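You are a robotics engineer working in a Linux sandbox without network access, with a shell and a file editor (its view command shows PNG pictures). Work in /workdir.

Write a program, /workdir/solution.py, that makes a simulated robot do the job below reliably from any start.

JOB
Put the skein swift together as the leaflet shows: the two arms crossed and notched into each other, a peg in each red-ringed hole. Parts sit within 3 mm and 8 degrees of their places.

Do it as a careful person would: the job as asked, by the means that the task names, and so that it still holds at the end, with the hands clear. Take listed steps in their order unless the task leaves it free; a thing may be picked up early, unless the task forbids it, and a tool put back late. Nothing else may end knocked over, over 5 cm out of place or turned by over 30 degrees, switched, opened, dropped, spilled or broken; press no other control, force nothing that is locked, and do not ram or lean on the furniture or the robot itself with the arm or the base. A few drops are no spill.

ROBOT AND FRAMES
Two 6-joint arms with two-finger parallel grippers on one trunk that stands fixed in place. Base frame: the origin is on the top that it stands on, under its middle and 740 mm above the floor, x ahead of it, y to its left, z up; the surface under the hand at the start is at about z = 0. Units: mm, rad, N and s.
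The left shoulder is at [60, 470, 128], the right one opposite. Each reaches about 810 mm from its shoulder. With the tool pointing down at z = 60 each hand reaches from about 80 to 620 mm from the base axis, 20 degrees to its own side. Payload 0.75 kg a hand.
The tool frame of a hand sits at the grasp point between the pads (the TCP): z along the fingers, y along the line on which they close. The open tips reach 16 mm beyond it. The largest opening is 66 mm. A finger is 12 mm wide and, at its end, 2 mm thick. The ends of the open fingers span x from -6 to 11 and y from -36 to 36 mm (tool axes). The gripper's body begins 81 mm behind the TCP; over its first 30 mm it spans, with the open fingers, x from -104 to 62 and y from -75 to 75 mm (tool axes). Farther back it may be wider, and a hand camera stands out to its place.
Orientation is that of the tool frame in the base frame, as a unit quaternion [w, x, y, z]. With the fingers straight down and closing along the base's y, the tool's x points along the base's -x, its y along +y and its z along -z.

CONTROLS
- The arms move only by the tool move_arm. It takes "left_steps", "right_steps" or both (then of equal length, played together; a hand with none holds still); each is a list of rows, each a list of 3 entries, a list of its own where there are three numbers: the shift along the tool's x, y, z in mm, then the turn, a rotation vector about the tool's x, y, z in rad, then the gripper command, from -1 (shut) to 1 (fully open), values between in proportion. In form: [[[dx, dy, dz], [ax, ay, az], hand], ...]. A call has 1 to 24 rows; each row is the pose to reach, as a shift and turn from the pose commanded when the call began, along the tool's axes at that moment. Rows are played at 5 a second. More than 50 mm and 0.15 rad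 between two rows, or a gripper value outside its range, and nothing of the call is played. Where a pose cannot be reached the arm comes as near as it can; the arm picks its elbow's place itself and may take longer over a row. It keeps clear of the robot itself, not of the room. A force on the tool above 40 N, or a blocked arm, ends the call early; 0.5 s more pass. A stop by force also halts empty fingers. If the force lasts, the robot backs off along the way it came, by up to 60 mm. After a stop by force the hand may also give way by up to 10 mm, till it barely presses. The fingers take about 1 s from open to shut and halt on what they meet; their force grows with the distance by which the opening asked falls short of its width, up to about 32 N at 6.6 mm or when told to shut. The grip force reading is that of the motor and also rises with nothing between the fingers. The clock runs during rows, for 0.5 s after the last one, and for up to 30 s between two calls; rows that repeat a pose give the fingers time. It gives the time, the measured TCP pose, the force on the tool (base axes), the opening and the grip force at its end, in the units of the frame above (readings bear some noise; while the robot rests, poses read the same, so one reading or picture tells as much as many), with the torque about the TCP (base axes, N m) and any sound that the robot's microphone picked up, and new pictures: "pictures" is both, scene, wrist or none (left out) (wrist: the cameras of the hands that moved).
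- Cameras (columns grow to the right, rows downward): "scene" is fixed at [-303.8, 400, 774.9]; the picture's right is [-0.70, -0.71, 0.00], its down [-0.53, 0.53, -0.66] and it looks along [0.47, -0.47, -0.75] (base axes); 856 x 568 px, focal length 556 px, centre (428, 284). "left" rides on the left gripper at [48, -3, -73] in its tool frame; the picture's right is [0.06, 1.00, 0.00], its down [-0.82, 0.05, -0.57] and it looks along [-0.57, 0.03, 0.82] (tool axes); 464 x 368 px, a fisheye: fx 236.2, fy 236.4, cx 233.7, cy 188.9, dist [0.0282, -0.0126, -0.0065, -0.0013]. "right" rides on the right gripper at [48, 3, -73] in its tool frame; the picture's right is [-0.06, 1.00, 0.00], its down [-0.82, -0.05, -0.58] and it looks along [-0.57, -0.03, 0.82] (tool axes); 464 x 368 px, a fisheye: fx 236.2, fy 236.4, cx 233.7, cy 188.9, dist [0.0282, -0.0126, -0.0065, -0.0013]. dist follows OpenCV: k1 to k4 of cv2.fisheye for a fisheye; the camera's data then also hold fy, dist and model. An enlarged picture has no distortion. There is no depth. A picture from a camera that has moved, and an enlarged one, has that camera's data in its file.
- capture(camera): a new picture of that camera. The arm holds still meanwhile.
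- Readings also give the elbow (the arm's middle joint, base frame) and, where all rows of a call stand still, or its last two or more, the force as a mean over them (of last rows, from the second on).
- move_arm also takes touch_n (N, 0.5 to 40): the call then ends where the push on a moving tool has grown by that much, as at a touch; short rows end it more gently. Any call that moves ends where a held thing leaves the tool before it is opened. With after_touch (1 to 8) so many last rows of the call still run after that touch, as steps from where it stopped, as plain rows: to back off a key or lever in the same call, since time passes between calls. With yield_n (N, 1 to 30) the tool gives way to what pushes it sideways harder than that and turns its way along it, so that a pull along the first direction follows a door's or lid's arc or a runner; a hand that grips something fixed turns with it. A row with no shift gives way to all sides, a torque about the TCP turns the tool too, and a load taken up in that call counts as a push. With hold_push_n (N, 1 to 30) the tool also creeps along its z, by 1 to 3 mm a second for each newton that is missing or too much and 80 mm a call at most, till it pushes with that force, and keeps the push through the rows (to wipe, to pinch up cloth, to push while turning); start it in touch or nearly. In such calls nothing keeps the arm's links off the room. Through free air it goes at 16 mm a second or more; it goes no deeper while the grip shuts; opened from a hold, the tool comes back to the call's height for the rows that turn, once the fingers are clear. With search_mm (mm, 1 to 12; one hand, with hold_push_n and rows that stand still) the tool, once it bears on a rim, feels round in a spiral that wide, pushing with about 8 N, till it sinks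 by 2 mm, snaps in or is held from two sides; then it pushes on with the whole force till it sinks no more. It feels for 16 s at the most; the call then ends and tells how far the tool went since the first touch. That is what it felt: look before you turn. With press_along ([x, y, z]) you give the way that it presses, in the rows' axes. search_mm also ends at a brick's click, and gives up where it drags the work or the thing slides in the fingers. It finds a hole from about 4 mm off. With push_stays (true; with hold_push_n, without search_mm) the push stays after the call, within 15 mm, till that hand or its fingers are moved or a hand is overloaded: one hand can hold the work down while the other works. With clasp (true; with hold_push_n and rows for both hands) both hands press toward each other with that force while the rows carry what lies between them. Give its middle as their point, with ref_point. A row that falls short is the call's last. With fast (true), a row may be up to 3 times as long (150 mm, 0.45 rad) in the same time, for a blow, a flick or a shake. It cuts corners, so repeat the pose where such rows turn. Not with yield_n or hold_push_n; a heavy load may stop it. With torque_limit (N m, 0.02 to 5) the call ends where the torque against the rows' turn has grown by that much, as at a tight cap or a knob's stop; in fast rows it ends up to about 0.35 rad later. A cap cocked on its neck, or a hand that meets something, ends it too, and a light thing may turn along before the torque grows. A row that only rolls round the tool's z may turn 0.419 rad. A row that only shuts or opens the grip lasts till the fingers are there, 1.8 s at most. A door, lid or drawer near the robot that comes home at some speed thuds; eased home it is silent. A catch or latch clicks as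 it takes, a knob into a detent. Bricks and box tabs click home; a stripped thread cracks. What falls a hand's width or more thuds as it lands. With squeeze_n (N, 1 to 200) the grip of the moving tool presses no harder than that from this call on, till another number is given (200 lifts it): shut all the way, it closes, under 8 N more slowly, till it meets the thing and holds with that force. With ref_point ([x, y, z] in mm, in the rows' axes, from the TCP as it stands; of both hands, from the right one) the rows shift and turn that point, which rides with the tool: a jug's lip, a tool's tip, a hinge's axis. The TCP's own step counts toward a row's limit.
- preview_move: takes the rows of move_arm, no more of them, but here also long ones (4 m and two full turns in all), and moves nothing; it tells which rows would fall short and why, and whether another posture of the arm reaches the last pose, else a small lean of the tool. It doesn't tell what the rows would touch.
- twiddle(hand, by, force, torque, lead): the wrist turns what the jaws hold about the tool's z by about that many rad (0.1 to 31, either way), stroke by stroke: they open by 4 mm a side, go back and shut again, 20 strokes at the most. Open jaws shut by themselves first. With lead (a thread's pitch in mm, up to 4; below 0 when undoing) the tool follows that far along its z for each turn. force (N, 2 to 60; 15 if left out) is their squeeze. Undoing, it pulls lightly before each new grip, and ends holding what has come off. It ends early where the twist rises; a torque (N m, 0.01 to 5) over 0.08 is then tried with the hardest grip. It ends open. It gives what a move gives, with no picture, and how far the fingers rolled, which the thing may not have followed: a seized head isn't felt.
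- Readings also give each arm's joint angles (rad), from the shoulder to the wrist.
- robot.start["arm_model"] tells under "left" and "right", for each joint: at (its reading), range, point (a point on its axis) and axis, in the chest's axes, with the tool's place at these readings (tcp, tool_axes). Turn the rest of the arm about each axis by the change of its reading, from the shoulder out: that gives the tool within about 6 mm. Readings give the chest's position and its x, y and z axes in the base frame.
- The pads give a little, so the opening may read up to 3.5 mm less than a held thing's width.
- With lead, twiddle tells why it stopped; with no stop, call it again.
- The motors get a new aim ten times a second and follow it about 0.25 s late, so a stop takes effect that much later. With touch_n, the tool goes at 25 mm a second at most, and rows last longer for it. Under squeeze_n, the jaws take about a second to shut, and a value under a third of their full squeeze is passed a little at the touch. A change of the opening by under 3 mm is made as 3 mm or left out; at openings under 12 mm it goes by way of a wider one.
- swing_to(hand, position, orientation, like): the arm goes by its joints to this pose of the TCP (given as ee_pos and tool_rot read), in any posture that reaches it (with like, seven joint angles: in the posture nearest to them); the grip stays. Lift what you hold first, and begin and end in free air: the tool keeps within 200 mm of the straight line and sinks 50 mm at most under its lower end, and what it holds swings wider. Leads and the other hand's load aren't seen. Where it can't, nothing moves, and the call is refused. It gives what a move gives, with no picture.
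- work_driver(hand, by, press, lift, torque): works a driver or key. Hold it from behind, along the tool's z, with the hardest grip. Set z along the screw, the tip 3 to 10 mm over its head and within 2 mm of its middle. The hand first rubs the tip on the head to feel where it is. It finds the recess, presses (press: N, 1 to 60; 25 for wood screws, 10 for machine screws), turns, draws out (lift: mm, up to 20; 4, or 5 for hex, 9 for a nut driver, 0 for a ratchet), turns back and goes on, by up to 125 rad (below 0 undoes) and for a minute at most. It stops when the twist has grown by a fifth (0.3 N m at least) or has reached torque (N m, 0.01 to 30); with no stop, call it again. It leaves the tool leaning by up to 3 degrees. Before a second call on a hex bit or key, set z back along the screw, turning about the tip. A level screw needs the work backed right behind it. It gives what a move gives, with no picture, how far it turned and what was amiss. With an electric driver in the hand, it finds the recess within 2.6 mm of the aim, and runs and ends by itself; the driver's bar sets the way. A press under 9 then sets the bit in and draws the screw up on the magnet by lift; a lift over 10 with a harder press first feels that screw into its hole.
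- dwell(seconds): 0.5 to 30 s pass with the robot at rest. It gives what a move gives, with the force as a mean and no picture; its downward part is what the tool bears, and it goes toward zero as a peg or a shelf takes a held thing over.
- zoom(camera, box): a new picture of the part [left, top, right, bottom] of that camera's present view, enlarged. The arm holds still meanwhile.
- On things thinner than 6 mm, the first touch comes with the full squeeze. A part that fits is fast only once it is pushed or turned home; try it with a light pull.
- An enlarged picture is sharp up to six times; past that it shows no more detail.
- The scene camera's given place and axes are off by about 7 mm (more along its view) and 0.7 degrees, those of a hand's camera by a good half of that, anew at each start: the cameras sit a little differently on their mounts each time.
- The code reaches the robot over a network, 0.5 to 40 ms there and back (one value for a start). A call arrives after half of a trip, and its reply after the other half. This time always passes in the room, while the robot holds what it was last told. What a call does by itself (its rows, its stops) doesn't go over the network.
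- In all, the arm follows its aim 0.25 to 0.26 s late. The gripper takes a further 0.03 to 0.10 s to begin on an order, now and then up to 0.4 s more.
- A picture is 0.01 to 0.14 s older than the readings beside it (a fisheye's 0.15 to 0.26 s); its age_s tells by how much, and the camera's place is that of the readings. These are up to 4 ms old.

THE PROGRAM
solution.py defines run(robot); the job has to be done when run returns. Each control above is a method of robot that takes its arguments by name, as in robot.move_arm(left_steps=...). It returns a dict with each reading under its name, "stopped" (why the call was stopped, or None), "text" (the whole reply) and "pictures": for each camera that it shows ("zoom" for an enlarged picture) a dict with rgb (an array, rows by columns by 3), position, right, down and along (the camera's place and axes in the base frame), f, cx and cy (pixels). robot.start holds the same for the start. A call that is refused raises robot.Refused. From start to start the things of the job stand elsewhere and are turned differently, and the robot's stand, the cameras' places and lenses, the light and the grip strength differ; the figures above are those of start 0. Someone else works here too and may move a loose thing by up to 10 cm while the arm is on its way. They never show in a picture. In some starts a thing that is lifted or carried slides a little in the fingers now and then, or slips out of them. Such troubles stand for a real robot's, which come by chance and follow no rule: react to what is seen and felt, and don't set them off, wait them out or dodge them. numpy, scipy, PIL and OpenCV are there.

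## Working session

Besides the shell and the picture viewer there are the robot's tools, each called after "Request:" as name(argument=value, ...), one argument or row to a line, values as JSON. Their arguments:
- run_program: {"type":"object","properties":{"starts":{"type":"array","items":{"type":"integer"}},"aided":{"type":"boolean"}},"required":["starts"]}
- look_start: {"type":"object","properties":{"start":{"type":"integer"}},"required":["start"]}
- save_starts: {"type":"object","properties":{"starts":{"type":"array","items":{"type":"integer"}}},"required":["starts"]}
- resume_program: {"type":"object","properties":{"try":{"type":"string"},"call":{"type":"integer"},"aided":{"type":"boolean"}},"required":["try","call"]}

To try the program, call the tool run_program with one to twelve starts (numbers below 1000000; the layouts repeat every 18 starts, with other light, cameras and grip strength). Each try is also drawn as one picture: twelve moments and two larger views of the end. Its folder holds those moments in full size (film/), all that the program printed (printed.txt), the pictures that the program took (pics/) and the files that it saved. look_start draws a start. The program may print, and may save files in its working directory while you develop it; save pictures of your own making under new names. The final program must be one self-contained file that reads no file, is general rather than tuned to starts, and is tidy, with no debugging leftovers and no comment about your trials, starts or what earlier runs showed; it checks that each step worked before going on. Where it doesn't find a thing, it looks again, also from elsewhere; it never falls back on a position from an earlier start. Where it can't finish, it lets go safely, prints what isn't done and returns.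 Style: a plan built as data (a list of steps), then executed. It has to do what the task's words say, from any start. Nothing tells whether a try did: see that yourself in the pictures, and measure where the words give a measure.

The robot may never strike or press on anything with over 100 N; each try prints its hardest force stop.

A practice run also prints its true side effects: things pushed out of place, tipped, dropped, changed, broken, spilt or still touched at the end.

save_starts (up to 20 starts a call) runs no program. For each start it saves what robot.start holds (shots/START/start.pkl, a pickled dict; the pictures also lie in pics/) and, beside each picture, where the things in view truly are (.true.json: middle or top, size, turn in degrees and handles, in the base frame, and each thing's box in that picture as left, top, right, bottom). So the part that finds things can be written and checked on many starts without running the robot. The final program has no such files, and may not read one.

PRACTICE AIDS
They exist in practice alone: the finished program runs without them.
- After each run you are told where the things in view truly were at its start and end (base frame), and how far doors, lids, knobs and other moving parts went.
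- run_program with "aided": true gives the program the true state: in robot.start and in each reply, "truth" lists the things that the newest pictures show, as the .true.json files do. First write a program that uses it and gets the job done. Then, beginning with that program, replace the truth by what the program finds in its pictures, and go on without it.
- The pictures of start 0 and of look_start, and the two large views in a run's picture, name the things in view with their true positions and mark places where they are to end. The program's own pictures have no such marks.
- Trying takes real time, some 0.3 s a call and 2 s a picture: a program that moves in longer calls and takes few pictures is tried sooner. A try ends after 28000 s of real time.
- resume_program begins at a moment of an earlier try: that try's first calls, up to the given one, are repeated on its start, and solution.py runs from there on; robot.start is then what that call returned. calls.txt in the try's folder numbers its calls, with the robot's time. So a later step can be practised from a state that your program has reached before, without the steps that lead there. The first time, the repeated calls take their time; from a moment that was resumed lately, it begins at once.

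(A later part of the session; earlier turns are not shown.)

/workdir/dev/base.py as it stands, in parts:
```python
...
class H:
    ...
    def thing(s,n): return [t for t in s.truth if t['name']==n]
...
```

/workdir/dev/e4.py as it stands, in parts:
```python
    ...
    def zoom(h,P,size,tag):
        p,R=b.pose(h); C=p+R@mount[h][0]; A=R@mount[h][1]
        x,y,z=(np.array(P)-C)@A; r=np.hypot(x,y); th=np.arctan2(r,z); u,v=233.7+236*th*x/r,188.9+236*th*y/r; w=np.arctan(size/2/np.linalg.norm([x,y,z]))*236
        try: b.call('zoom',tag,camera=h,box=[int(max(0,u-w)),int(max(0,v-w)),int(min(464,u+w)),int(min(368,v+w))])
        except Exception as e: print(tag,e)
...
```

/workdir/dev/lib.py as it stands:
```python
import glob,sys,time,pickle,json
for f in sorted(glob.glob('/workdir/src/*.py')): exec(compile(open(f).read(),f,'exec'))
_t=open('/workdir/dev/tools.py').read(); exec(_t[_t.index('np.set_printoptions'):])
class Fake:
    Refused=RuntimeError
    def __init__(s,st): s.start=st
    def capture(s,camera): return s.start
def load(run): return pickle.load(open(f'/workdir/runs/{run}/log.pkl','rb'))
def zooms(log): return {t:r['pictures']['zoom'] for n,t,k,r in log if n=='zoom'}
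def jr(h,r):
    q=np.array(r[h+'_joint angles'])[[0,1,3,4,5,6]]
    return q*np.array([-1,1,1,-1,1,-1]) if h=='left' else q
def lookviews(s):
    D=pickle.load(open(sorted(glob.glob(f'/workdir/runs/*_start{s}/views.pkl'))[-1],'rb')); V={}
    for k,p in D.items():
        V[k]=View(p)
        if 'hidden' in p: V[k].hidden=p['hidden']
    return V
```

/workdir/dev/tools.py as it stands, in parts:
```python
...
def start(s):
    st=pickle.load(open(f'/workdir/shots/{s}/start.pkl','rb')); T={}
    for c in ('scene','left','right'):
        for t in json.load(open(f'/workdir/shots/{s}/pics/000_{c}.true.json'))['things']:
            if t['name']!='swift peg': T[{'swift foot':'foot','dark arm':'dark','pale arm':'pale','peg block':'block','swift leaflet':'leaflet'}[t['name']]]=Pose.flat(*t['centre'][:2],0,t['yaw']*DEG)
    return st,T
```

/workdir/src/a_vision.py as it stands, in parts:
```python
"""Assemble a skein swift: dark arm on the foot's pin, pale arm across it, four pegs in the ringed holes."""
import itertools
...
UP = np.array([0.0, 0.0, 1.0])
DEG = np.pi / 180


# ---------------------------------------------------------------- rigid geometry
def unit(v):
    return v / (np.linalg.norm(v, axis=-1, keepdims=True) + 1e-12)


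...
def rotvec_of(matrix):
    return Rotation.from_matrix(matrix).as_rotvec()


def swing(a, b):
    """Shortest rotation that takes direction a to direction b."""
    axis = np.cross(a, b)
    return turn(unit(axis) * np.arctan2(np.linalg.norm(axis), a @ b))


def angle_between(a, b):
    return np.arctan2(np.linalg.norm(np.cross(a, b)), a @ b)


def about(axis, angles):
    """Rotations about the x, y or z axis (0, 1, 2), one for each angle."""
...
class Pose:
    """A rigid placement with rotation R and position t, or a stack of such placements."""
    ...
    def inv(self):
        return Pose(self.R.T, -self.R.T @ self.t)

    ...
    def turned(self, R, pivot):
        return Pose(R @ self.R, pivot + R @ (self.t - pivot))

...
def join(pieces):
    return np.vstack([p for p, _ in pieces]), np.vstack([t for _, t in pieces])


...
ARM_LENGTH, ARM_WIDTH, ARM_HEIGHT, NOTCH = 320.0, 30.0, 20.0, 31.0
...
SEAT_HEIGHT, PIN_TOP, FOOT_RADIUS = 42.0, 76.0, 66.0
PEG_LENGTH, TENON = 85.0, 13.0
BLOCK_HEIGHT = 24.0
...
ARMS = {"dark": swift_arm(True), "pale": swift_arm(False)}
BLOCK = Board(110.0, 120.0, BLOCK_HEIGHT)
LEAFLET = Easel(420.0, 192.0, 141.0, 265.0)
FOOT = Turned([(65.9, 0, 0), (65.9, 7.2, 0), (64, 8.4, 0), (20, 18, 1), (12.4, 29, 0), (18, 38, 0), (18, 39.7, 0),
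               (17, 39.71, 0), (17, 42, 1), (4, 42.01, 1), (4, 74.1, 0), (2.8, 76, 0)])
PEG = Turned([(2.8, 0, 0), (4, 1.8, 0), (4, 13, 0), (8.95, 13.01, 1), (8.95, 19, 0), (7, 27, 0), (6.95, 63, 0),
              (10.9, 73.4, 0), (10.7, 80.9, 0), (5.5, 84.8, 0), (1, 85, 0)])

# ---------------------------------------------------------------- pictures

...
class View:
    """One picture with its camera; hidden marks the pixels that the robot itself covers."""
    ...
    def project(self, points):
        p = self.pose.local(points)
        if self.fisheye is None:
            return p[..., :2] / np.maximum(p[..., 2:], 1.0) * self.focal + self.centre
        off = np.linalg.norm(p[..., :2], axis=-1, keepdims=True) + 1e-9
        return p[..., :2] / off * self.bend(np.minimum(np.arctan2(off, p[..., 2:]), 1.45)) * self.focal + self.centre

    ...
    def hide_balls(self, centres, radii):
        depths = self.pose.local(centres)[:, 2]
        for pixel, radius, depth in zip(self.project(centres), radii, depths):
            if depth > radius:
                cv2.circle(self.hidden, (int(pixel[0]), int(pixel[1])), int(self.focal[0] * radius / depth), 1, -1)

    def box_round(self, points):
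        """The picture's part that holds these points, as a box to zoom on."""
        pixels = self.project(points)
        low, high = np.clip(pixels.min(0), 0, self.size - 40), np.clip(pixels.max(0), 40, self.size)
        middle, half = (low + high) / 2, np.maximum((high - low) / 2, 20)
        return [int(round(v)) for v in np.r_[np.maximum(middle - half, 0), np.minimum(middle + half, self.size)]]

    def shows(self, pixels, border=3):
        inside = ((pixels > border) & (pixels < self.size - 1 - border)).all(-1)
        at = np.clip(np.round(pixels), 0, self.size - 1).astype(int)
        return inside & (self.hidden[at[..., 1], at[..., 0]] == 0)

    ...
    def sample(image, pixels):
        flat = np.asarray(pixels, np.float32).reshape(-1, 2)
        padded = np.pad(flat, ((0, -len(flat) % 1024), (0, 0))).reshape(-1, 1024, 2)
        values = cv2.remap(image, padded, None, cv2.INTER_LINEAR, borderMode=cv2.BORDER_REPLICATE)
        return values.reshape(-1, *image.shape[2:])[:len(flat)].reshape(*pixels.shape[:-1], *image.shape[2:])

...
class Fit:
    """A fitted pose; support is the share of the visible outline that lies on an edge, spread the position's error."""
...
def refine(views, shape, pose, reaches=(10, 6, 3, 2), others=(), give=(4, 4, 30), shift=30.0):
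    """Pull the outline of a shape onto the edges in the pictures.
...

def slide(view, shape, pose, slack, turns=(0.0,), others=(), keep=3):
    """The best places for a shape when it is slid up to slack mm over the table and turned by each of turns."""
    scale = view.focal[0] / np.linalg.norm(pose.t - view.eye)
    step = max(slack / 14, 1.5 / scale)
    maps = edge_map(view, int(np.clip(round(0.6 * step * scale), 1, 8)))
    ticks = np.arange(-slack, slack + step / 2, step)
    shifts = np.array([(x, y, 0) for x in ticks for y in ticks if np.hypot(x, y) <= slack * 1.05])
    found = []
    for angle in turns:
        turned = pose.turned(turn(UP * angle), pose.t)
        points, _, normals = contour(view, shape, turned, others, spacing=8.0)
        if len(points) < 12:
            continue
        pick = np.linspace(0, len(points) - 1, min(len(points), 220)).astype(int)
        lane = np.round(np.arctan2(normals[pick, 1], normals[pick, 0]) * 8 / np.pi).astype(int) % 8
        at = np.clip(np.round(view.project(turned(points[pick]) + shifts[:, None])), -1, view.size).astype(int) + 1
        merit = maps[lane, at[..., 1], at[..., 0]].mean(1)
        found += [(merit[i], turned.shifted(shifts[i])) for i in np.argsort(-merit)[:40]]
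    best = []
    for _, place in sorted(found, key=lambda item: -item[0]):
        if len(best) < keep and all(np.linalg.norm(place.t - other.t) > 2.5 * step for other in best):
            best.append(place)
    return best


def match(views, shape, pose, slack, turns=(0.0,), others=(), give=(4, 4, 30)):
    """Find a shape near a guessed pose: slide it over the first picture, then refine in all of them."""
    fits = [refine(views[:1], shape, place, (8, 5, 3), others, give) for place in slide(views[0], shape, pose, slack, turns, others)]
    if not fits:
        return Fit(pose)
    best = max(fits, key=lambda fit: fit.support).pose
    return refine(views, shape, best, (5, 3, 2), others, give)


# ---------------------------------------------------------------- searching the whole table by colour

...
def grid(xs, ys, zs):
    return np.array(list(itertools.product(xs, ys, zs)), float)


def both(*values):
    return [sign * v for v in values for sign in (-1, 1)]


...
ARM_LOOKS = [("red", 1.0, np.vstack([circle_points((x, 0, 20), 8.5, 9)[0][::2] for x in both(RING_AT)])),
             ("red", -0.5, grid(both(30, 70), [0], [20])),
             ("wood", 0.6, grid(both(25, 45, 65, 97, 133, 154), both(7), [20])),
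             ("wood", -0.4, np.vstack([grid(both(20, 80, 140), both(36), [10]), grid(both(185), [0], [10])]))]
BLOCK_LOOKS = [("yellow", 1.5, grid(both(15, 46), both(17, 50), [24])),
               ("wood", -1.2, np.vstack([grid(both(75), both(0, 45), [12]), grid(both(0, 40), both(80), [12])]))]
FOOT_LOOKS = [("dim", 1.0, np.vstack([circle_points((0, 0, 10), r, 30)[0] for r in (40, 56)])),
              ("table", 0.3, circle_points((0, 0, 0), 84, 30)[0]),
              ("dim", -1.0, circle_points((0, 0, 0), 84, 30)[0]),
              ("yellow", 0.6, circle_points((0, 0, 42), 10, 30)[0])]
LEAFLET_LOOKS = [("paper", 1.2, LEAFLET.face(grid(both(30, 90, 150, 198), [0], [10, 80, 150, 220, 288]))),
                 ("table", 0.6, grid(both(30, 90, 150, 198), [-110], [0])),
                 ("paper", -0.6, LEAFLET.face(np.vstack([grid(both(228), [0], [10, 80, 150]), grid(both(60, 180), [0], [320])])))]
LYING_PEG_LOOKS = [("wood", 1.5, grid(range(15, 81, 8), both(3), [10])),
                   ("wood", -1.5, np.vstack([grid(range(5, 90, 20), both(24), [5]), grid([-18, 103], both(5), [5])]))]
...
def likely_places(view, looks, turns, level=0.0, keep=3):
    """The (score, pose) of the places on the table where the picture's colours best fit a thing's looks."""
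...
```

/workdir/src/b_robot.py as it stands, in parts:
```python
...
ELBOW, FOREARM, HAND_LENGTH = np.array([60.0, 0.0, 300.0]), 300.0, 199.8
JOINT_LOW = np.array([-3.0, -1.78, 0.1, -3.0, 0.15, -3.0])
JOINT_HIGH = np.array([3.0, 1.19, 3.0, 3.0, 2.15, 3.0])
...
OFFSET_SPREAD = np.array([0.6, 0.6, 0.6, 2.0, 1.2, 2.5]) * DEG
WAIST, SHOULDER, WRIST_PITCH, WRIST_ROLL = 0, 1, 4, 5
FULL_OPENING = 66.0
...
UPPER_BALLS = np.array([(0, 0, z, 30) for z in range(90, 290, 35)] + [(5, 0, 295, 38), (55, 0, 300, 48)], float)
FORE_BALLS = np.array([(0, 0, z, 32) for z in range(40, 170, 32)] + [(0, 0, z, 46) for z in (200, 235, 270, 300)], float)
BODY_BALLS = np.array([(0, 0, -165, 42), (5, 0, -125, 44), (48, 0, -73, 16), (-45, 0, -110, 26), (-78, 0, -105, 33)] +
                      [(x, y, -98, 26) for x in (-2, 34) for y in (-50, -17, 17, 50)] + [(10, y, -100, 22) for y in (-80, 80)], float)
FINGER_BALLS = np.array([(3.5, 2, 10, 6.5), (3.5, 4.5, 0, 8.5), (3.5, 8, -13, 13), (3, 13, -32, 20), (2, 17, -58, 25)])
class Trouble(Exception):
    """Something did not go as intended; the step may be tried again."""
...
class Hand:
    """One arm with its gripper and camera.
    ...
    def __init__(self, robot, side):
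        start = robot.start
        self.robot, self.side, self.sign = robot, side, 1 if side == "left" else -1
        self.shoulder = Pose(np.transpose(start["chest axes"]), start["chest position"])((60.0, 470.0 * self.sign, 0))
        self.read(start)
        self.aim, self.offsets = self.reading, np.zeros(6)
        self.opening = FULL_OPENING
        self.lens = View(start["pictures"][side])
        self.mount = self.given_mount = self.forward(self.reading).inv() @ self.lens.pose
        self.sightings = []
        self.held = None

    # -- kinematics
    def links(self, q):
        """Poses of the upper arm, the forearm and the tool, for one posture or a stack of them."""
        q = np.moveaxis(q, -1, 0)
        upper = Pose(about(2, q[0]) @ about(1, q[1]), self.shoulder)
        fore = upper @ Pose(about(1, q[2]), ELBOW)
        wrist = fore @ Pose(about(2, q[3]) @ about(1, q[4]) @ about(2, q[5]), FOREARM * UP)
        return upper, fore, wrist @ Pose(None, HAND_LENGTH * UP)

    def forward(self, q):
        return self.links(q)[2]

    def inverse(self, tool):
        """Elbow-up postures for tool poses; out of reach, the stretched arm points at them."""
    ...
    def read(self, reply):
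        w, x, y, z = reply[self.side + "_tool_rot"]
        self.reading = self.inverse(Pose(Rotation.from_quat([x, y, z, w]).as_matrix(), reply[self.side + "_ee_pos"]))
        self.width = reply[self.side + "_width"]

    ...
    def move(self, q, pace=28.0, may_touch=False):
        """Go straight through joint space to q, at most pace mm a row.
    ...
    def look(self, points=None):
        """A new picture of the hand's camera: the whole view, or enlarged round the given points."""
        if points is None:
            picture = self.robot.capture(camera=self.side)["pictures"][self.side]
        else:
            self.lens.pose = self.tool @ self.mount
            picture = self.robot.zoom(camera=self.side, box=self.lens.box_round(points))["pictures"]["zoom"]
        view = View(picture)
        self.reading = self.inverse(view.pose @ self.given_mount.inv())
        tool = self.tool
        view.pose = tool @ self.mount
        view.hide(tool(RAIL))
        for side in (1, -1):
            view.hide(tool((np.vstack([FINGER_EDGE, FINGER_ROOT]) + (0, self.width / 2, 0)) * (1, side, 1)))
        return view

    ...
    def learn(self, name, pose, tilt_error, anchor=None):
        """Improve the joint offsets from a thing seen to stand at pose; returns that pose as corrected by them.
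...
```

View /workdir/v/a.png

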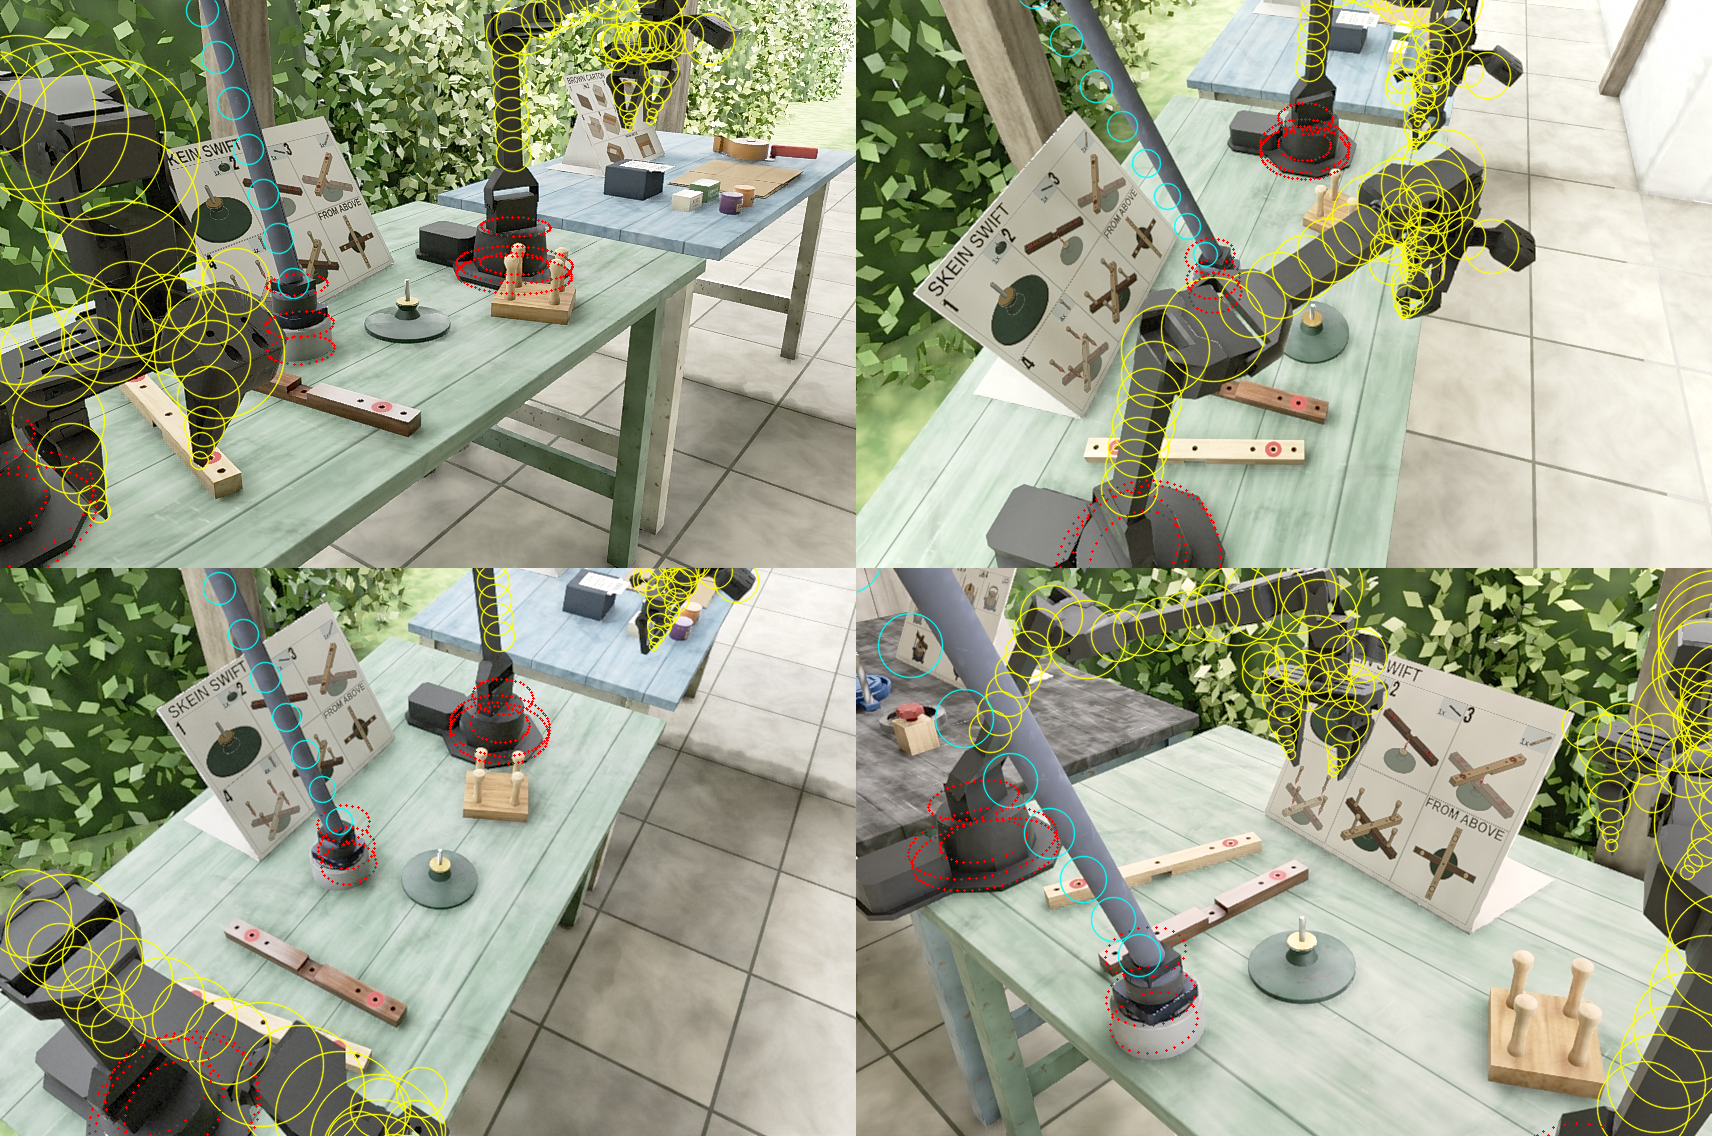

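```bash
cd /workdir && python3 - <<'E'
s=open('src/a_vision.py').read()
# single-view match with explicit priors
i=s.index('def match(views'); j=s.index('# ---------------------------------------------------------------- searching the whole table')
s=s[:i]+'''def match(view, shape, pose, slack, turns=(0.0,), others=(), tilt=3.0, lift=10.0):
    """Find a shape near a guessed pose, which may also be off by about tilt degrees and lift mm in height."""
    def polish(guess, reaches):
        return refine([view], shape, guess, reaches, others, (tilt, tilt, 10), (30, 30, lift))

    def merit(fit):
        return fit.support - 0.02 * ((fit.pose.t[2] - pose.t[2]) / lift) ** 2

    fits = [polish(place, (8, 5, 3)) for place in slide(view, shape, pose, slack, turns, others)]
    return polish(max(fits, key=merit).pose, (4, 2)) if fits else Fit(pose)


'''+s[j:]
s=s.replace("all(np.linalg.norm(place.t - other.t) > 2.5 * step for other in best):","all(np.abs(place(PROBE) - other(PROBE)).max() > 2.5 * step for other in best):")
s=s.replace("def slide(view, shape, pose, slack, turns=(0.0,), others=(), keep=3):","def slide(view, shape, pose, slack, turns, others, keep=3):")
s=s.replace("DEG = np.pi / 180\n","DEG = np.pi / 180\nPROBE = np.array([(0.0, 0, 0), (60, 0, 0)])\n")
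s=s.replace('''("paper", -0.6, LEAFLET''','''("table", 0.4, grid(both(226), [-80, -30, 20, 70], [0])),
                 ("paper", -1.2, LEAFLET''')
open('src/a_vision.py','w').write(s)
s=open('src/b_robot.py').read()
s=s.replace("(-45, 0, -110, 26), (-78, 0, -105, 33)]","(-45, 0, -112, 28), (-84, 0, -108, 36)]")
s=s.replace('''        if points is None:
            picture = self.robot.capture(camera=self.side)["pictures"][self.side]
        else:
            self.lens.pose = self.tool @ self.mount
            picture = self.robot.zoom(camera=self.side, box=self.lens.box_round(points))["pictures"]["zoom"]
''','''        self.lens.pose = self.tool @ self.mount
        box = None if points is None else self.lens.box_round(points)
        if box is None or np.hypot(box[2] - box[0], box[3] - box[1]) > 400:
            picture = self.robot.capture(camera=self.side)["pictures"][self.side]
        else:
            picture = self.robot.zoom(camera=self.side, box=box)["pictures"]["zoom"]
''')
s=s.replace("        self.sightings = []\n        self.held = None\n","        self.sightings = []\n        self.load = self.hold = None\n")
open('src/b_robot.py','w').write(s)
E
cat > src/c_table.py <<'E'


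# ---------------------------------------------------------------- what stands on the table

def solid(centre, half, radius=0.0, R=None):
    """A box with these half sizes, widened by radius across its z: with no width of its own, a cylinder."""
    return Pose(R, centre), np.array(half, float), radius


def pillar(x, y, radius, height):
    return solid((x, y, height / 2), (0, 0, height / 2), radius)


def rod(a, b, radius):
    return solid((a + b) / 2, (0, 0, np.linalg.norm(b - a) / 2), radius, swing(UP, unit(b - a)))


def distances(points, solids):
    """Signed distance of each point from each solid."""
    flat, columns = points.reshape(-1, 3).astype(np.float32), []
    for pose, half, radius in solids:
        x, y, z = np.abs((flat - pose.t.astype(np.float32)) @ pose.R.astype(np.float32)).T - half.astype(np.float32)[:, None]
        across = np.hypot(np.maximum(x, 0), np.maximum(y, 0)) + np.minimum(np.maximum(x, y), 0) - np.float32(radius)
        columns.append(np.hypot(np.maximum(across, 0), np.maximum(z, 0)) + np.minimum(np.maximum(across, z), 0))
    return np.stack(columns, -1).reshape(*points.shape[:-1], -1)


def upright(pose, pivot=(0, 0, 0)):
    """The pose stood exactly level about one of its points, unless it clearly leans."""
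    return pose.turned(swing(pose.axis, UP), pose(pivot)) if angle_between(pose.axis, UP) < 7 * DEG else pose


def tool_down(yaw, lean):
    """Tool rotation with the fingers leaning from straight down toward yaw, and the camera on the opposite side."""
    return about(2, yaw) @ about(1, -np.asarray(lean, float)) @ np.diag([-1.0, 1, -1])


def grasp(lean, pad, point):
    """The tool's pose in a part's frame that puts a spot between the pads on a point of the part."""
    R = tool_down(0.0, lean * DEG)
    return Pose(R, point - R @ pad)


class Thing:
    """A loose thing: pose is where it was last seen (None if unknown), base the thing that it sits on (None: the table)."""
    turns, wobble, least_score, tilt_error, symmetry = np.zeros(1), np.zeros(1), 0.9, None, 0
    looks = solids = shape = None

    def __init__(self, name):
        self.name, self.pose, self.base, self.anchor = name, None, None, None

    def extent(self, margin):
        """Corners of a box round the thing, for aiming a camera."""
        return self.pose(np.vstack([pose(grid(both(1), both(1), both(1)) * (half + (radius + margin, radius + margin, 0)))
                                    for pose, half, radius in self.solids]))


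class Foot(Thing):
    shape, looks, least_score, tilt_error = FOOT, FOOT_LOOKS, 0.7, (0.6, 0.6)
    solids = [pillar(0, 0, FOOT_RADIUS, 16), pillar(0, 0, 19, SEAT_HEIGHT), pillar(0, 0, 4, PIN_TOP)]


class Block(Thing):
    shape, looks, tilt_error = BLOCK, BLOCK_LOOKS, (2.0, 2.0)
    turns, wobble = np.arange(0, 180, 10) * DEG, np.array([-10, -5, 0, 5, 10, 80, 85, 90, 95, 100]) * DEG
    solids = [solid((0, 0, BLOCK_HEIGHT / 2), (55, 60, BLOCK_HEIGHT / 2))]


class Leaflet(Thing):
    shape, looks, least_score = LEAFLET, LEAFLET_LOOKS, 1.0
    turns, wobble = np.arange(0, 360, 6) * DEG, np.array([-4, 0, 4]) * DEG
    solids = [solid(LEAFLET.face((0, 0, 150)), (222, 12, 160), R=LEAFLET.face.R), solid((0, 45, 85), (130, 55, 85))]


class Arm(Thing):
    """A bar of the swift. It is held beside its notch, so that the camera looks down on its middle hole."""
    looks, least_score, tilt_error = ARM_LOOKS, 0.8, (0.6, 4.0)
    turns, wobble = np.arange(0, 180, 3) * DEG, np.arange(-9, 10, 3) * DEG
    solids = [solid((0, 0, ARM_HEIGHT / 2), (ARM_LENGTH / 2, ARM_WIDTH / 2, ARM_HEIGHT / 2))]
    balls = np.array([(x, y, 10, 11.5) for x in np.linspace(-152, 152, 19) for y in (-6, 6)])
    spins = Pose.flat(0, 0, 0, [0, np.pi])
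    grasps = {lean: grasp(lean, (3.5, 0, 9), (30, 0, 12.5)) for lean in (-25, -12, 0, 12, 25)}
    pivot, opening, widths, clear_of_tips, lift = (0, 0, ARM_HEIGHT), 48.0, (25, 33), 24.0, 40.0
    close_up = grid([-75, 60], both(25), [ARM_HEIGHT])

    def __init__(self, name, tone):
        super().__init__(name)
        self.shape, self.tone = ARMS[tone], tone


class Peg(Thing):
    """A peg. It is held by its knob with a leaning hand, so that the camera sees its tenon."""
    shape, looks, least_score = PEG, LYING_PEG_LOOKS, 0.8
    turns = np.arange(0, 360, 10) * DEG
    solids = [pillar(0, 0, 10.9, PEG_LENGTH)]
    balls = np.array([(0, 0, 4, 4.5)] + [(0, 0, z, 10.5) for z in (20, 38, 56, 75)])
    spins = Pose.flat(0, 0, 0, np.arange(0, 360, 15) * DEG)
    grasps = {lean: grasp(lean, (3.5, 0, -1), (0, 0, 77)) for lean in (22, 31, 40)}
    pivot, opening, widths, clear_of_tips, lift = (0, 0, 77), 42.0, (12, 24), 28.0, 35.0
    close_up = grid(both(22), both(22), [-5, PEG_LENGTH])


class Table:
    """The robot's picture of the table: what stands where, and how its arms get past it."""

    def __init__(self, robot):
        self.robot = robot
        self.hands = [Hand(robot, "left"), Hand(robot, "right")]
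        self.foot, self.block, self.leaflet = Foot("foot"), Block("peg block"), Leaflet("leaflet")
        self.dark, self.pale = Arm("dark arm", "dark"), Arm("pale arm", "pale")
        self.pegs = [Peg(f"peg {i + 1}") for i in range(4)]
        self.things = [self.foot, self.dark, self.pale, self.block, self.leaflet] + self.pegs
        self.fixtures = [pillar(0, 0, 54, 110), rod(np.array([0.0, 0, 80]), np.array([-230.0, 0, 780]), 36)]
        for hand in self.hands:
            x, y, _ = hand.shoulder
            self.fixtures += [pillar(x, y, 105, 22), solid((x - 120, y, 32), (85, 55, 32))]
        self.chance = np.random.default_rng(0)

    def put(self, thing, pose):
        """Note a thing's pose; what sits on it goes along."""
        for rider in self.things:
            if rider.base is thing and rider.pose is not None and thing.pose is not None:
                self.put(rider, pose @ thing.pose.inv() @ rider.pose)
        thing.pose = pose

    def placed(self):
        """All things with a known pose; a held one is where its hand has it now."""
        for hand in self.hands:
            if hand.load:
                hand.load.pose = hand.tool @ hand.hold
        return [thing for thing in self.things if thing.pose is not None]

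    # -- keeping clear

    def obstacles(self, hand, without=None):
        """(owner, solid) of everything that this hand could run into."""
        found = [("table", solid((0, 0, -50), (3e3, 3e3, 50))), (hand, pillar(*hand.shoulder[:2], 62, 190))]
        found += [("fixture", fixture) for fixture in self.fixtures]
        for other in self.hands:
            if other is not hand:
                _, fore, tool = other.links(other.q)
                found += [(other, part) for part in (pillar(*other.shoulder[:2], 62, 190), rod(other.shoulder, fore.t, 50),
                                                     rod(fore.t, tool(-HAND_LENGTH * UP), 55), rod(tool(-240 * UP), tool(20 * UP), 115))]
        return found + [(thing, (thing.pose @ pose, half, radius)) for thing in self.placed() if thing is not without
                        for pose, half, radius in thing.solids]

    def clearance(self, hand, q, opening, load=None, hold=None, touching=()):
        """How far the arm and its load are from anything, in each posture; fingers and load may be at the touching things."""
        centres, radii = hand.balls(q, opening)
        tips = len(radii) - 2 * len(FINGER_BALLS)
        if load:
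            centres = np.concatenate([centres, (hand.forward(q) @ hold)(load.balls[:, :3])], -2)
            radii = np.r_[radii, load.balls[:, 3]]
        owners, solids = zip(*self.obstacles(hand, load))
        gaps = distances(centres, solids) - radii[:, None].astype(np.float32)
        gaps[..., :len(UPPER_BALLS), owners.index(hand)] = np.inf
        gaps[..., tips:, [i for i, owner in enumerate(owners) if owner in touching]] = np.inf
        return gaps.min((-1, -2))

    def strain(self, hand, tools, opening, load=None, hold=None, touching=(), room=25.0):
        """How awkward each tool pose is for this hand; infinite if it cannot be had."""
        q = hand.inverse(tools)
        wrist = tools.t - HAND_LENGTH * tools.axis - hand.shoulder
        span, spare = np.linalg.norm(wrist, axis=-1), np.minimum(q - JOINT_LOW, JOINT_HIGH - q)
        possible = (span < 597) & (spare > 0).all(-1)
        gap = np.full(span.shape, -1.0)
        if possible.any():
            gap[possible] = self.clearance(hand, q[possible], opening, load, hold, touching)
        excess = [(span - 545) / 22, (170 - np.linalg.norm(wrist[..., :2], axis=-1)) / 40, (0.3 - spare.min(-1)) / 0.12,
                  3 * (1 - gap / room), np.abs(q[..., 3]) / 0.8, np.abs(q[..., WRIST_ROLL]) / 4]
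        return np.where(gap > 1.5, sum(np.maximum(x, 0) ** 2 for x in excess), np.inf)

    def route(self, hand, goal):
        """Postures to pass through on the way to goal, well clear of everything."""
        start, opening = hand.q, max(hand.width, 0)
        travel = np.linalg.norm(np.diff(hand.balls(np.linspace(start, goal, 9), opening)[0], axis=0), axis=-1).max(1).sum()
        share = np.linspace(0, 1, int(np.clip(travel / 22, 8, 36)))[:, None]

        def rate(vias):
            knots = np.concatenate([np.tile(start, (len(vias), 1, 1)), vias, np.tile(goal, (len(vias), 1, 1))], 1)
            q = knots[:, :-1, None] + share * np.diff(knots, axis=1)[:, :, None]
            gaps = self.clearance(hand, q, opening, hand.load, hand.hold)
            stride = np.linalg.norm(np.diff(knots, axis=1) * (500, 500, 350, 150, 200, 120), axis=-1)[..., None] / len(share)
            height = hand.forward(q).t[..., 2] / 300 if hand.load else 0
            least = gaps.min((1, 2))
            cost = (stride * (1 + height + (np.maximum(32 - gaps, 0) / 6) ** 2)).sum((1, 2))
            return cost + 300 * np.maximum(needed - least, 0), least

        needed = min(14.0, self.clearance(hand, np.array([start, goal]), opening, hand.load, hand.hold).min() - 1)
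        straight = np.linspace(start, goal, 4)[None, 1:3]
        if rate(straight)[1][0] >= (30 if needed == 14 else needed):
            return [goal]
        ends = np.array([start, goal])
        raised = np.array([(0, -up, -bend, 0, up + bend, 0) for up in (0, 0.15, 0.35, 0.6, 0.9) for bend in (0.2, 0, -0.3, -0.6)])
        vias = np.concatenate([straight + raised[:, None], ends + raised[:, None]])
        for spread in (0.3, 0.2, 0.15, 0.1, 0.05, 0.0):
            vias = np.clip(vias, JOINT_LOW, JOINT_HIGH)
            cost, least = rate(vias)
            best, gap = vias[np.argsort(cost)[:4]], least[cost.argmin()]
            vias = np.concatenate([best, np.repeat(best, 7, 0) + self.chance.normal(0, spread, (28, 2, 6)) * (0.6, 0.6, 1, 1, 1, 1.5)])
        if gap < min(needed, 5):
            raise Trouble(f"there is no free way for the {hand.side} arm")
        return [*best[0], goal]

    def travel(self, hand, q):
        for posture in self.route(hand, q):
            hand.move(posture, 20.0 if hand.load else 30.0)

    def park(self, hand):
        if np.abs(hand.q - PARKED).max() > 0.15:
            self.travel(hand, PARKED)

    def take_turn(self, hand):
        """Get the other arm out of this one's way."""
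        for other in self.hands:
            if other is not hand and not other.load:
                self.park(other)

    def go_and_face(self, hand, point, distance, unlike=()):
        """Bring the hand's camera to look at a point from some distance, turned otherwise than the unlike tool poses."""
        yaws, leans = np.meshgrid(np.arange(0, 360, 20) * DEG, np.array([-25, -12, 0, 15, 30]) * DEG)
        R = tool_down(yaws.ravel(), leans.ravel())
        tools = Pose(R, point - R @ (hand.mount.t + distance * unit(np.array([-0.3, 0, 1]))))
        cost = self.strain(hand, tools, hand.width, hand.load, hand.hold, room=60.0)
        for earlier in unlike:
            cost += 6 * np.maximum(1.2 - np.linalg.norm(rotvec_of(R @ earlier.R.T), axis=1), 0)
        if np.isinf(cost.min()):
            return False
        self.travel(hand, hand.inverse(tools[cost.argmin()]))
        return True

    # -- seeing

    def scene(self, points=None):
        """A new picture of the scene camera, whole or enlarged round the given points."""
        if points is None:
            view = View(self.robot.capture(camera="scene")["pictures"]["scene"])
        else:
            box = View(self.robot.start["pictures"]["scene"]).box_round(points)
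            view = View(self.robot.zoom(camera="scene", box=box)["pictures"]["zoom"])
        view.hide_balls(np.linspace((0, 0, 30), (-230, 0, 780), 40), np.r_[48, 45, 40, np.full(37, 26)])
        for hand in self.hands:
            view.hide_balls(*hand.balls(hand.q, hand.width))
        return view

    def others(self, thing):
        return [(other.shape, other.pose) for other in self.placed() if other is not thing]

    def accept(self, thing, pose, hand):
        """Take a pose as seen; a thing that stands on the table also teaches the hand its joint offsets."""
        if hand is None:
            thing.anchor = np.r_[pose.t[:2], pose.R[:2, 0] if len(thing.turns) > 1 else (0, 0)]
        elif thing.tilt_error and thing.base is None:
            pose = hand.learn(thing.name, pose, thing.tilt_error, thing.anchor)
        self.put(thing, pose)

    def spot(self, view, thing, slack, hand=None):
        """Find a thing in a picture within slack of where it is thought to be."""
        guess = upright(thing.pose)
        fit = match(view, thing.shape, guess, slack, thing.wobble, self.others(thing))
        found = fit.support > 0.62 and fit.count > 40 and abs(fit.pose.t[2] - guess.t[2]) < 28
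        if found:
            self.accept(thing, fit.pose, hand)
        return found

    def track(self, view, thing, give=(0.5, 0.5, 3), shift=4.0):
        """Follow a thing that has hardly moved since it was last seen."""
        fit = refine([view], thing.shape, thing.pose, (12, 6, 3, 2), self.others(thing), give, shift)
        found = fit.support > 0.55 and fit.count > 30
        if found:
            self.put(thing, fit.pose)
        return found

    def search(self, view, thing, hand=None):
        """Look for a thing all over a picture."""
        fits = []
        for score, guess in likely_places(view, thing.looks, thing.turns):
            if score > thing.least_score:
                fit = match(view, thing.shape, guess, 12, thing.wobble, self.others(thing))
                if fit.support > 0.62 and abs(fit.pose.t[2]) < 28 and self.could_be(view, thing, fit.pose):
                    fits.append((score * fit.support, fit.pose))
        if fits:
            self.accept(thing, max(fits, key=lambda item: item[0])[1], hand)
        return bool(fits)

    def could_be(self, view, thing, pose):
        """The two arms are told apart by their wood."""
        return not isinstance(thing, Arm) or arm_tone(view, pose) == thing.tone
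E
cat >> src/a_vision.py <<'E'


def arm_tone(view, pose):
    """Whether the arm at pose is the dark or the pale one; the dark one's wood is reddish even where it glares."""
    pixels = view.project(pose(grid(both(25, 38, 51, 64, 98, 133, 154), both(7), [ARM_HEIGHT])))
    L, a, b = view.sample(view.lab, pixels[view.shows(pixels)]).T
    return "dark" if np.mean(a > 0.45 * b - 1) > 0.5 else "pale"
E
python3 - <<'E'
s=open('/workdir/src/b_robot.py').read()
s=s.replace("WAIST, SHOULDER,","PARKED = np.array([0.0, -0.15, 1.3, 0.0, 2.05, 0.0])\nWAIST, SHOULDER,")
open('/workdir/src/b_robot.py','w').write(s)
E
cat > dev/d2.py <<'E'
exec(open('/workdir/dev/lib.py').read())
class F2(Fake):
    pic=None
    def capture(s,camera): return {'pictures':{camera:s.pic}}
name=sys.argv[1]
for s in range(18):
    st,T=start(s); r=F2(st); r.pic=st['pictures']['scene']; W=Table(r); V={'s0':W.scene()}
    if s in (2,3,5,8,13,16):
        V.update(lookviews(s))
        for h in W.hands: h.reading=PARKED
        r.pic=pickle.load(open(f'/workdir/runs/009_start{s}/views.pkl','rb'))['scene']; V['scene']=W.scene()
    out=[]
    for k,v in V.items():
        o=[]
        if name=='tone':
            for n in ('dark','pale'):
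                f=match(v,ARMS[n],T[n],40,np.array([-3,0,3])*DEG)
                if f.support>.7 and f.count>60:
                    px=v.project(f.pose(grid(both(25,38,51,64,98,133,154),both(7),[20]))); L,a,b=v.sample(v.lab,px[v.shows(px)]).T
                    x=a-0.45*b; o.append(f"{n[0]}{np.percentile(x,25):.0f},{np.percentile(x,75):.0f}"+('!' if arm_tone(v,f.pose)!=n else ''))
        else:
            for sc,p in likely_places(v,LEAFLET_LOOKS,Leaflet.turns,keep=2):
                if sc<0.8: continue
                f=match(v,LEAFLET,p,15,Leaflet.wobble,tilt=1.5); d=np.linalg.norm((f.pose.t-T['leaflet'].t)[:2]) if 'leaflet' in T else np.linalg.norm((f.pose.t[:2]-{2:(-210,260),6:(-223,133),16:(-210,-94)}[s]))
                o.append(f"{'X' if d>40 else ''}{sc:.2f}/{f.support:.2f}({d:.0f})")
        out.append(' '.join(o))
    print(s,' | '.join(out))
E
python3 dev/d2.py tone > /tmp/o1 2>&1 & python3 dev/d2.py leaf > /tmp/o2 2>&1; wait; cat /tmp/o1 /tmp/o2
```

```text
0 d5,8 p-7,-6
1 d3,4 p-6,-5
2 d1,1 p-8,-8 | d1,5 p-8,-8 | d6,7 p-9,-7 | d3,6 p-7,-7 | d5,6 p-8,-7 | d4,6 p-8,-7 | d5,7 | d5,6
3 d0,2 | d1,2 | d5,7 p-12,-10 | d6,7 p-7,-6 | d3,6 | d3,6 p-8,-7 | d5,6 | d3,6 p-7,-6
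4 d5,6 p-8,-7
5 d5,6 p-8,-6 | d2,5 p-8,-7 | d2,6 p-8,-7 | d5,6 p-8,-7 | d1,5 p-7,-6 | d2,3 p-9,-7 | d1,3 | d2,3 p-9,-8
6 d3,6
7 d0,1 p-9,-7
8 d4,4 p-8,-7 | d4,5 p-7,-7 | d5,7 p-7,-6 | d6,7 p-8,-6 | d5,7 | d7,8 p-8,-6 | d7,9 p-7,-6 | d6,8 p-7,-6
9 d4,5 p-6,-5
10 d4,5 p-6,-5
11 d5,6 p-8,-7
12 d6,8 p-9,-8
13 d2,5 p-8,-7 | d2,5 p-8,-7 |  |  |  | d6,6 p-9,-8 | d6,7 p-8,-7 | d6,7
14 d3,5 p-6,-6
15 d3,8 p-7,-6
16 d4,5 p-11,-10 |  | d3,6 p-10,-8 |  | d4,6 p-9,-8 | d4,6 p-9,-9 | d5,5 | d5,6
17 d4,5 p-9,-8
0 1.27/0.93(14) X1.27/0.38(214)
1 1.61/0.58(37) X1.55/0.26(129)
2 X1.45/0.47(377) 1.36/0.48(20) | X1.49/0.48(375) X1.35/0.48(203) | X1.46/0.19(832) X1.41/0.17(799) | X1.08/0.42(634) X1.06/0.11(673) | X1.43/0.38(801) X1.41/0.40(818) | X1.51/0.13(676) X1.44/0.37(403) | X1.17/0.15(959) X1.07/0.13(1028) | X1.42/0.39(659) X1.34/0.27(293)
3 X1.39/0.59(74) X1.37/0.27(160) | X1.51/0.43(80) X1.41/0.64(71) | 1.66/0.84(7) X1.49/0.30(47) | X1.27/0.28(172) X1.17/0.26(218) | X1.35/0.33(348) X1.30/0.24(339) | X1.44/0.46(657) X1.43/0.49(167) | X1.59/0.54(111) 1.51/0.59(38) | X1.41/0.33(703) X1.37/0.38(736)
4 1.56/0.75(26) 1.52/0.97(8)
5 X1.31/0.50(89) X1.29/0.48(42) | 1.58/0.87(23) X1.40/0.45(54) | 1.68/0.88(18) 1.43/0.39(38) | X1.23/0.42(129) X1.22/0.35(226) | X1.38/0.24(162) X1.38/0.41(366) | X1.55/0.23(582) 1.51/0.55(9) | 1.21/0.44(29) X1.21/0.26(220) | X1.41/0.35(689) X1.41/0.29(709)
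6 X1.46/0.26(135) 1.41/0.89(1)
7 1.50/0.86(6) X1.42/0.27(70)
8 1.58/0.90(30) X1.51/0.32(69) | 1.58/0.90(30) X1.50/0.30(69) | 1.72/0.70(40) 1.44/0.76(19) | X1.31/0.37(166) X1.30/0.24(146) | X1.41/0.27(511) X1.41/0.28(448) | 1.51/0.37(32) 1.46/1.00(16) | 1.47/1.00(9) X1.39/0.24(41) | X1.40/0.38(553) X1.36/0.33(662)
9 1.51/0.97(11) X1.51/0.47(91)
10 1.65/0.84(14) X1.57/0.20(125)
11 X1.27/0.31(577) X1.26/0.21(339)
12 1.55/0.58(19) X1.39/0.27(76)
13 1.64/0.99(25) X1.46/0.29(138) | 1.85/0.98(25) X1.47/0.21(85) | 1.55/0.92(16) X1.44/0.30(545) | 1.35/0.91(19) X1.25/0.33(87) | 1.45/0.84(16) X1.44/0.29(737) | 1.79/0.65(7) X1.47/0.20(438) | X1.28/0.23(478) X1.27/0.17(530) | 1.42/0.72(6) X1.35/0.31(515)
14 X1.40/0.28(121) X1.39/0.68(47)
15 X1.65/0.70(45) X1.49/0.35(102)
16 X1.36/0.28(644) X1.36/0.22(618) | X1.52/0.27(621) X1.45/0.26(643) | X1.46/0.33(728) X1.40/0.23(672) | X1.33/0.25(853) X1.26/0.11(818) | X1.40/0.47(420) X1.37/0.25(761) | X1.39/0.36(736) X1.32/0.41(900) | X1.43/0.41(814) X1.21/0.13(803) | X1.58/0.33(577) X1.55/0.22(648)
17 X1.55/0.40(464) X1.49/0.32(181)
```

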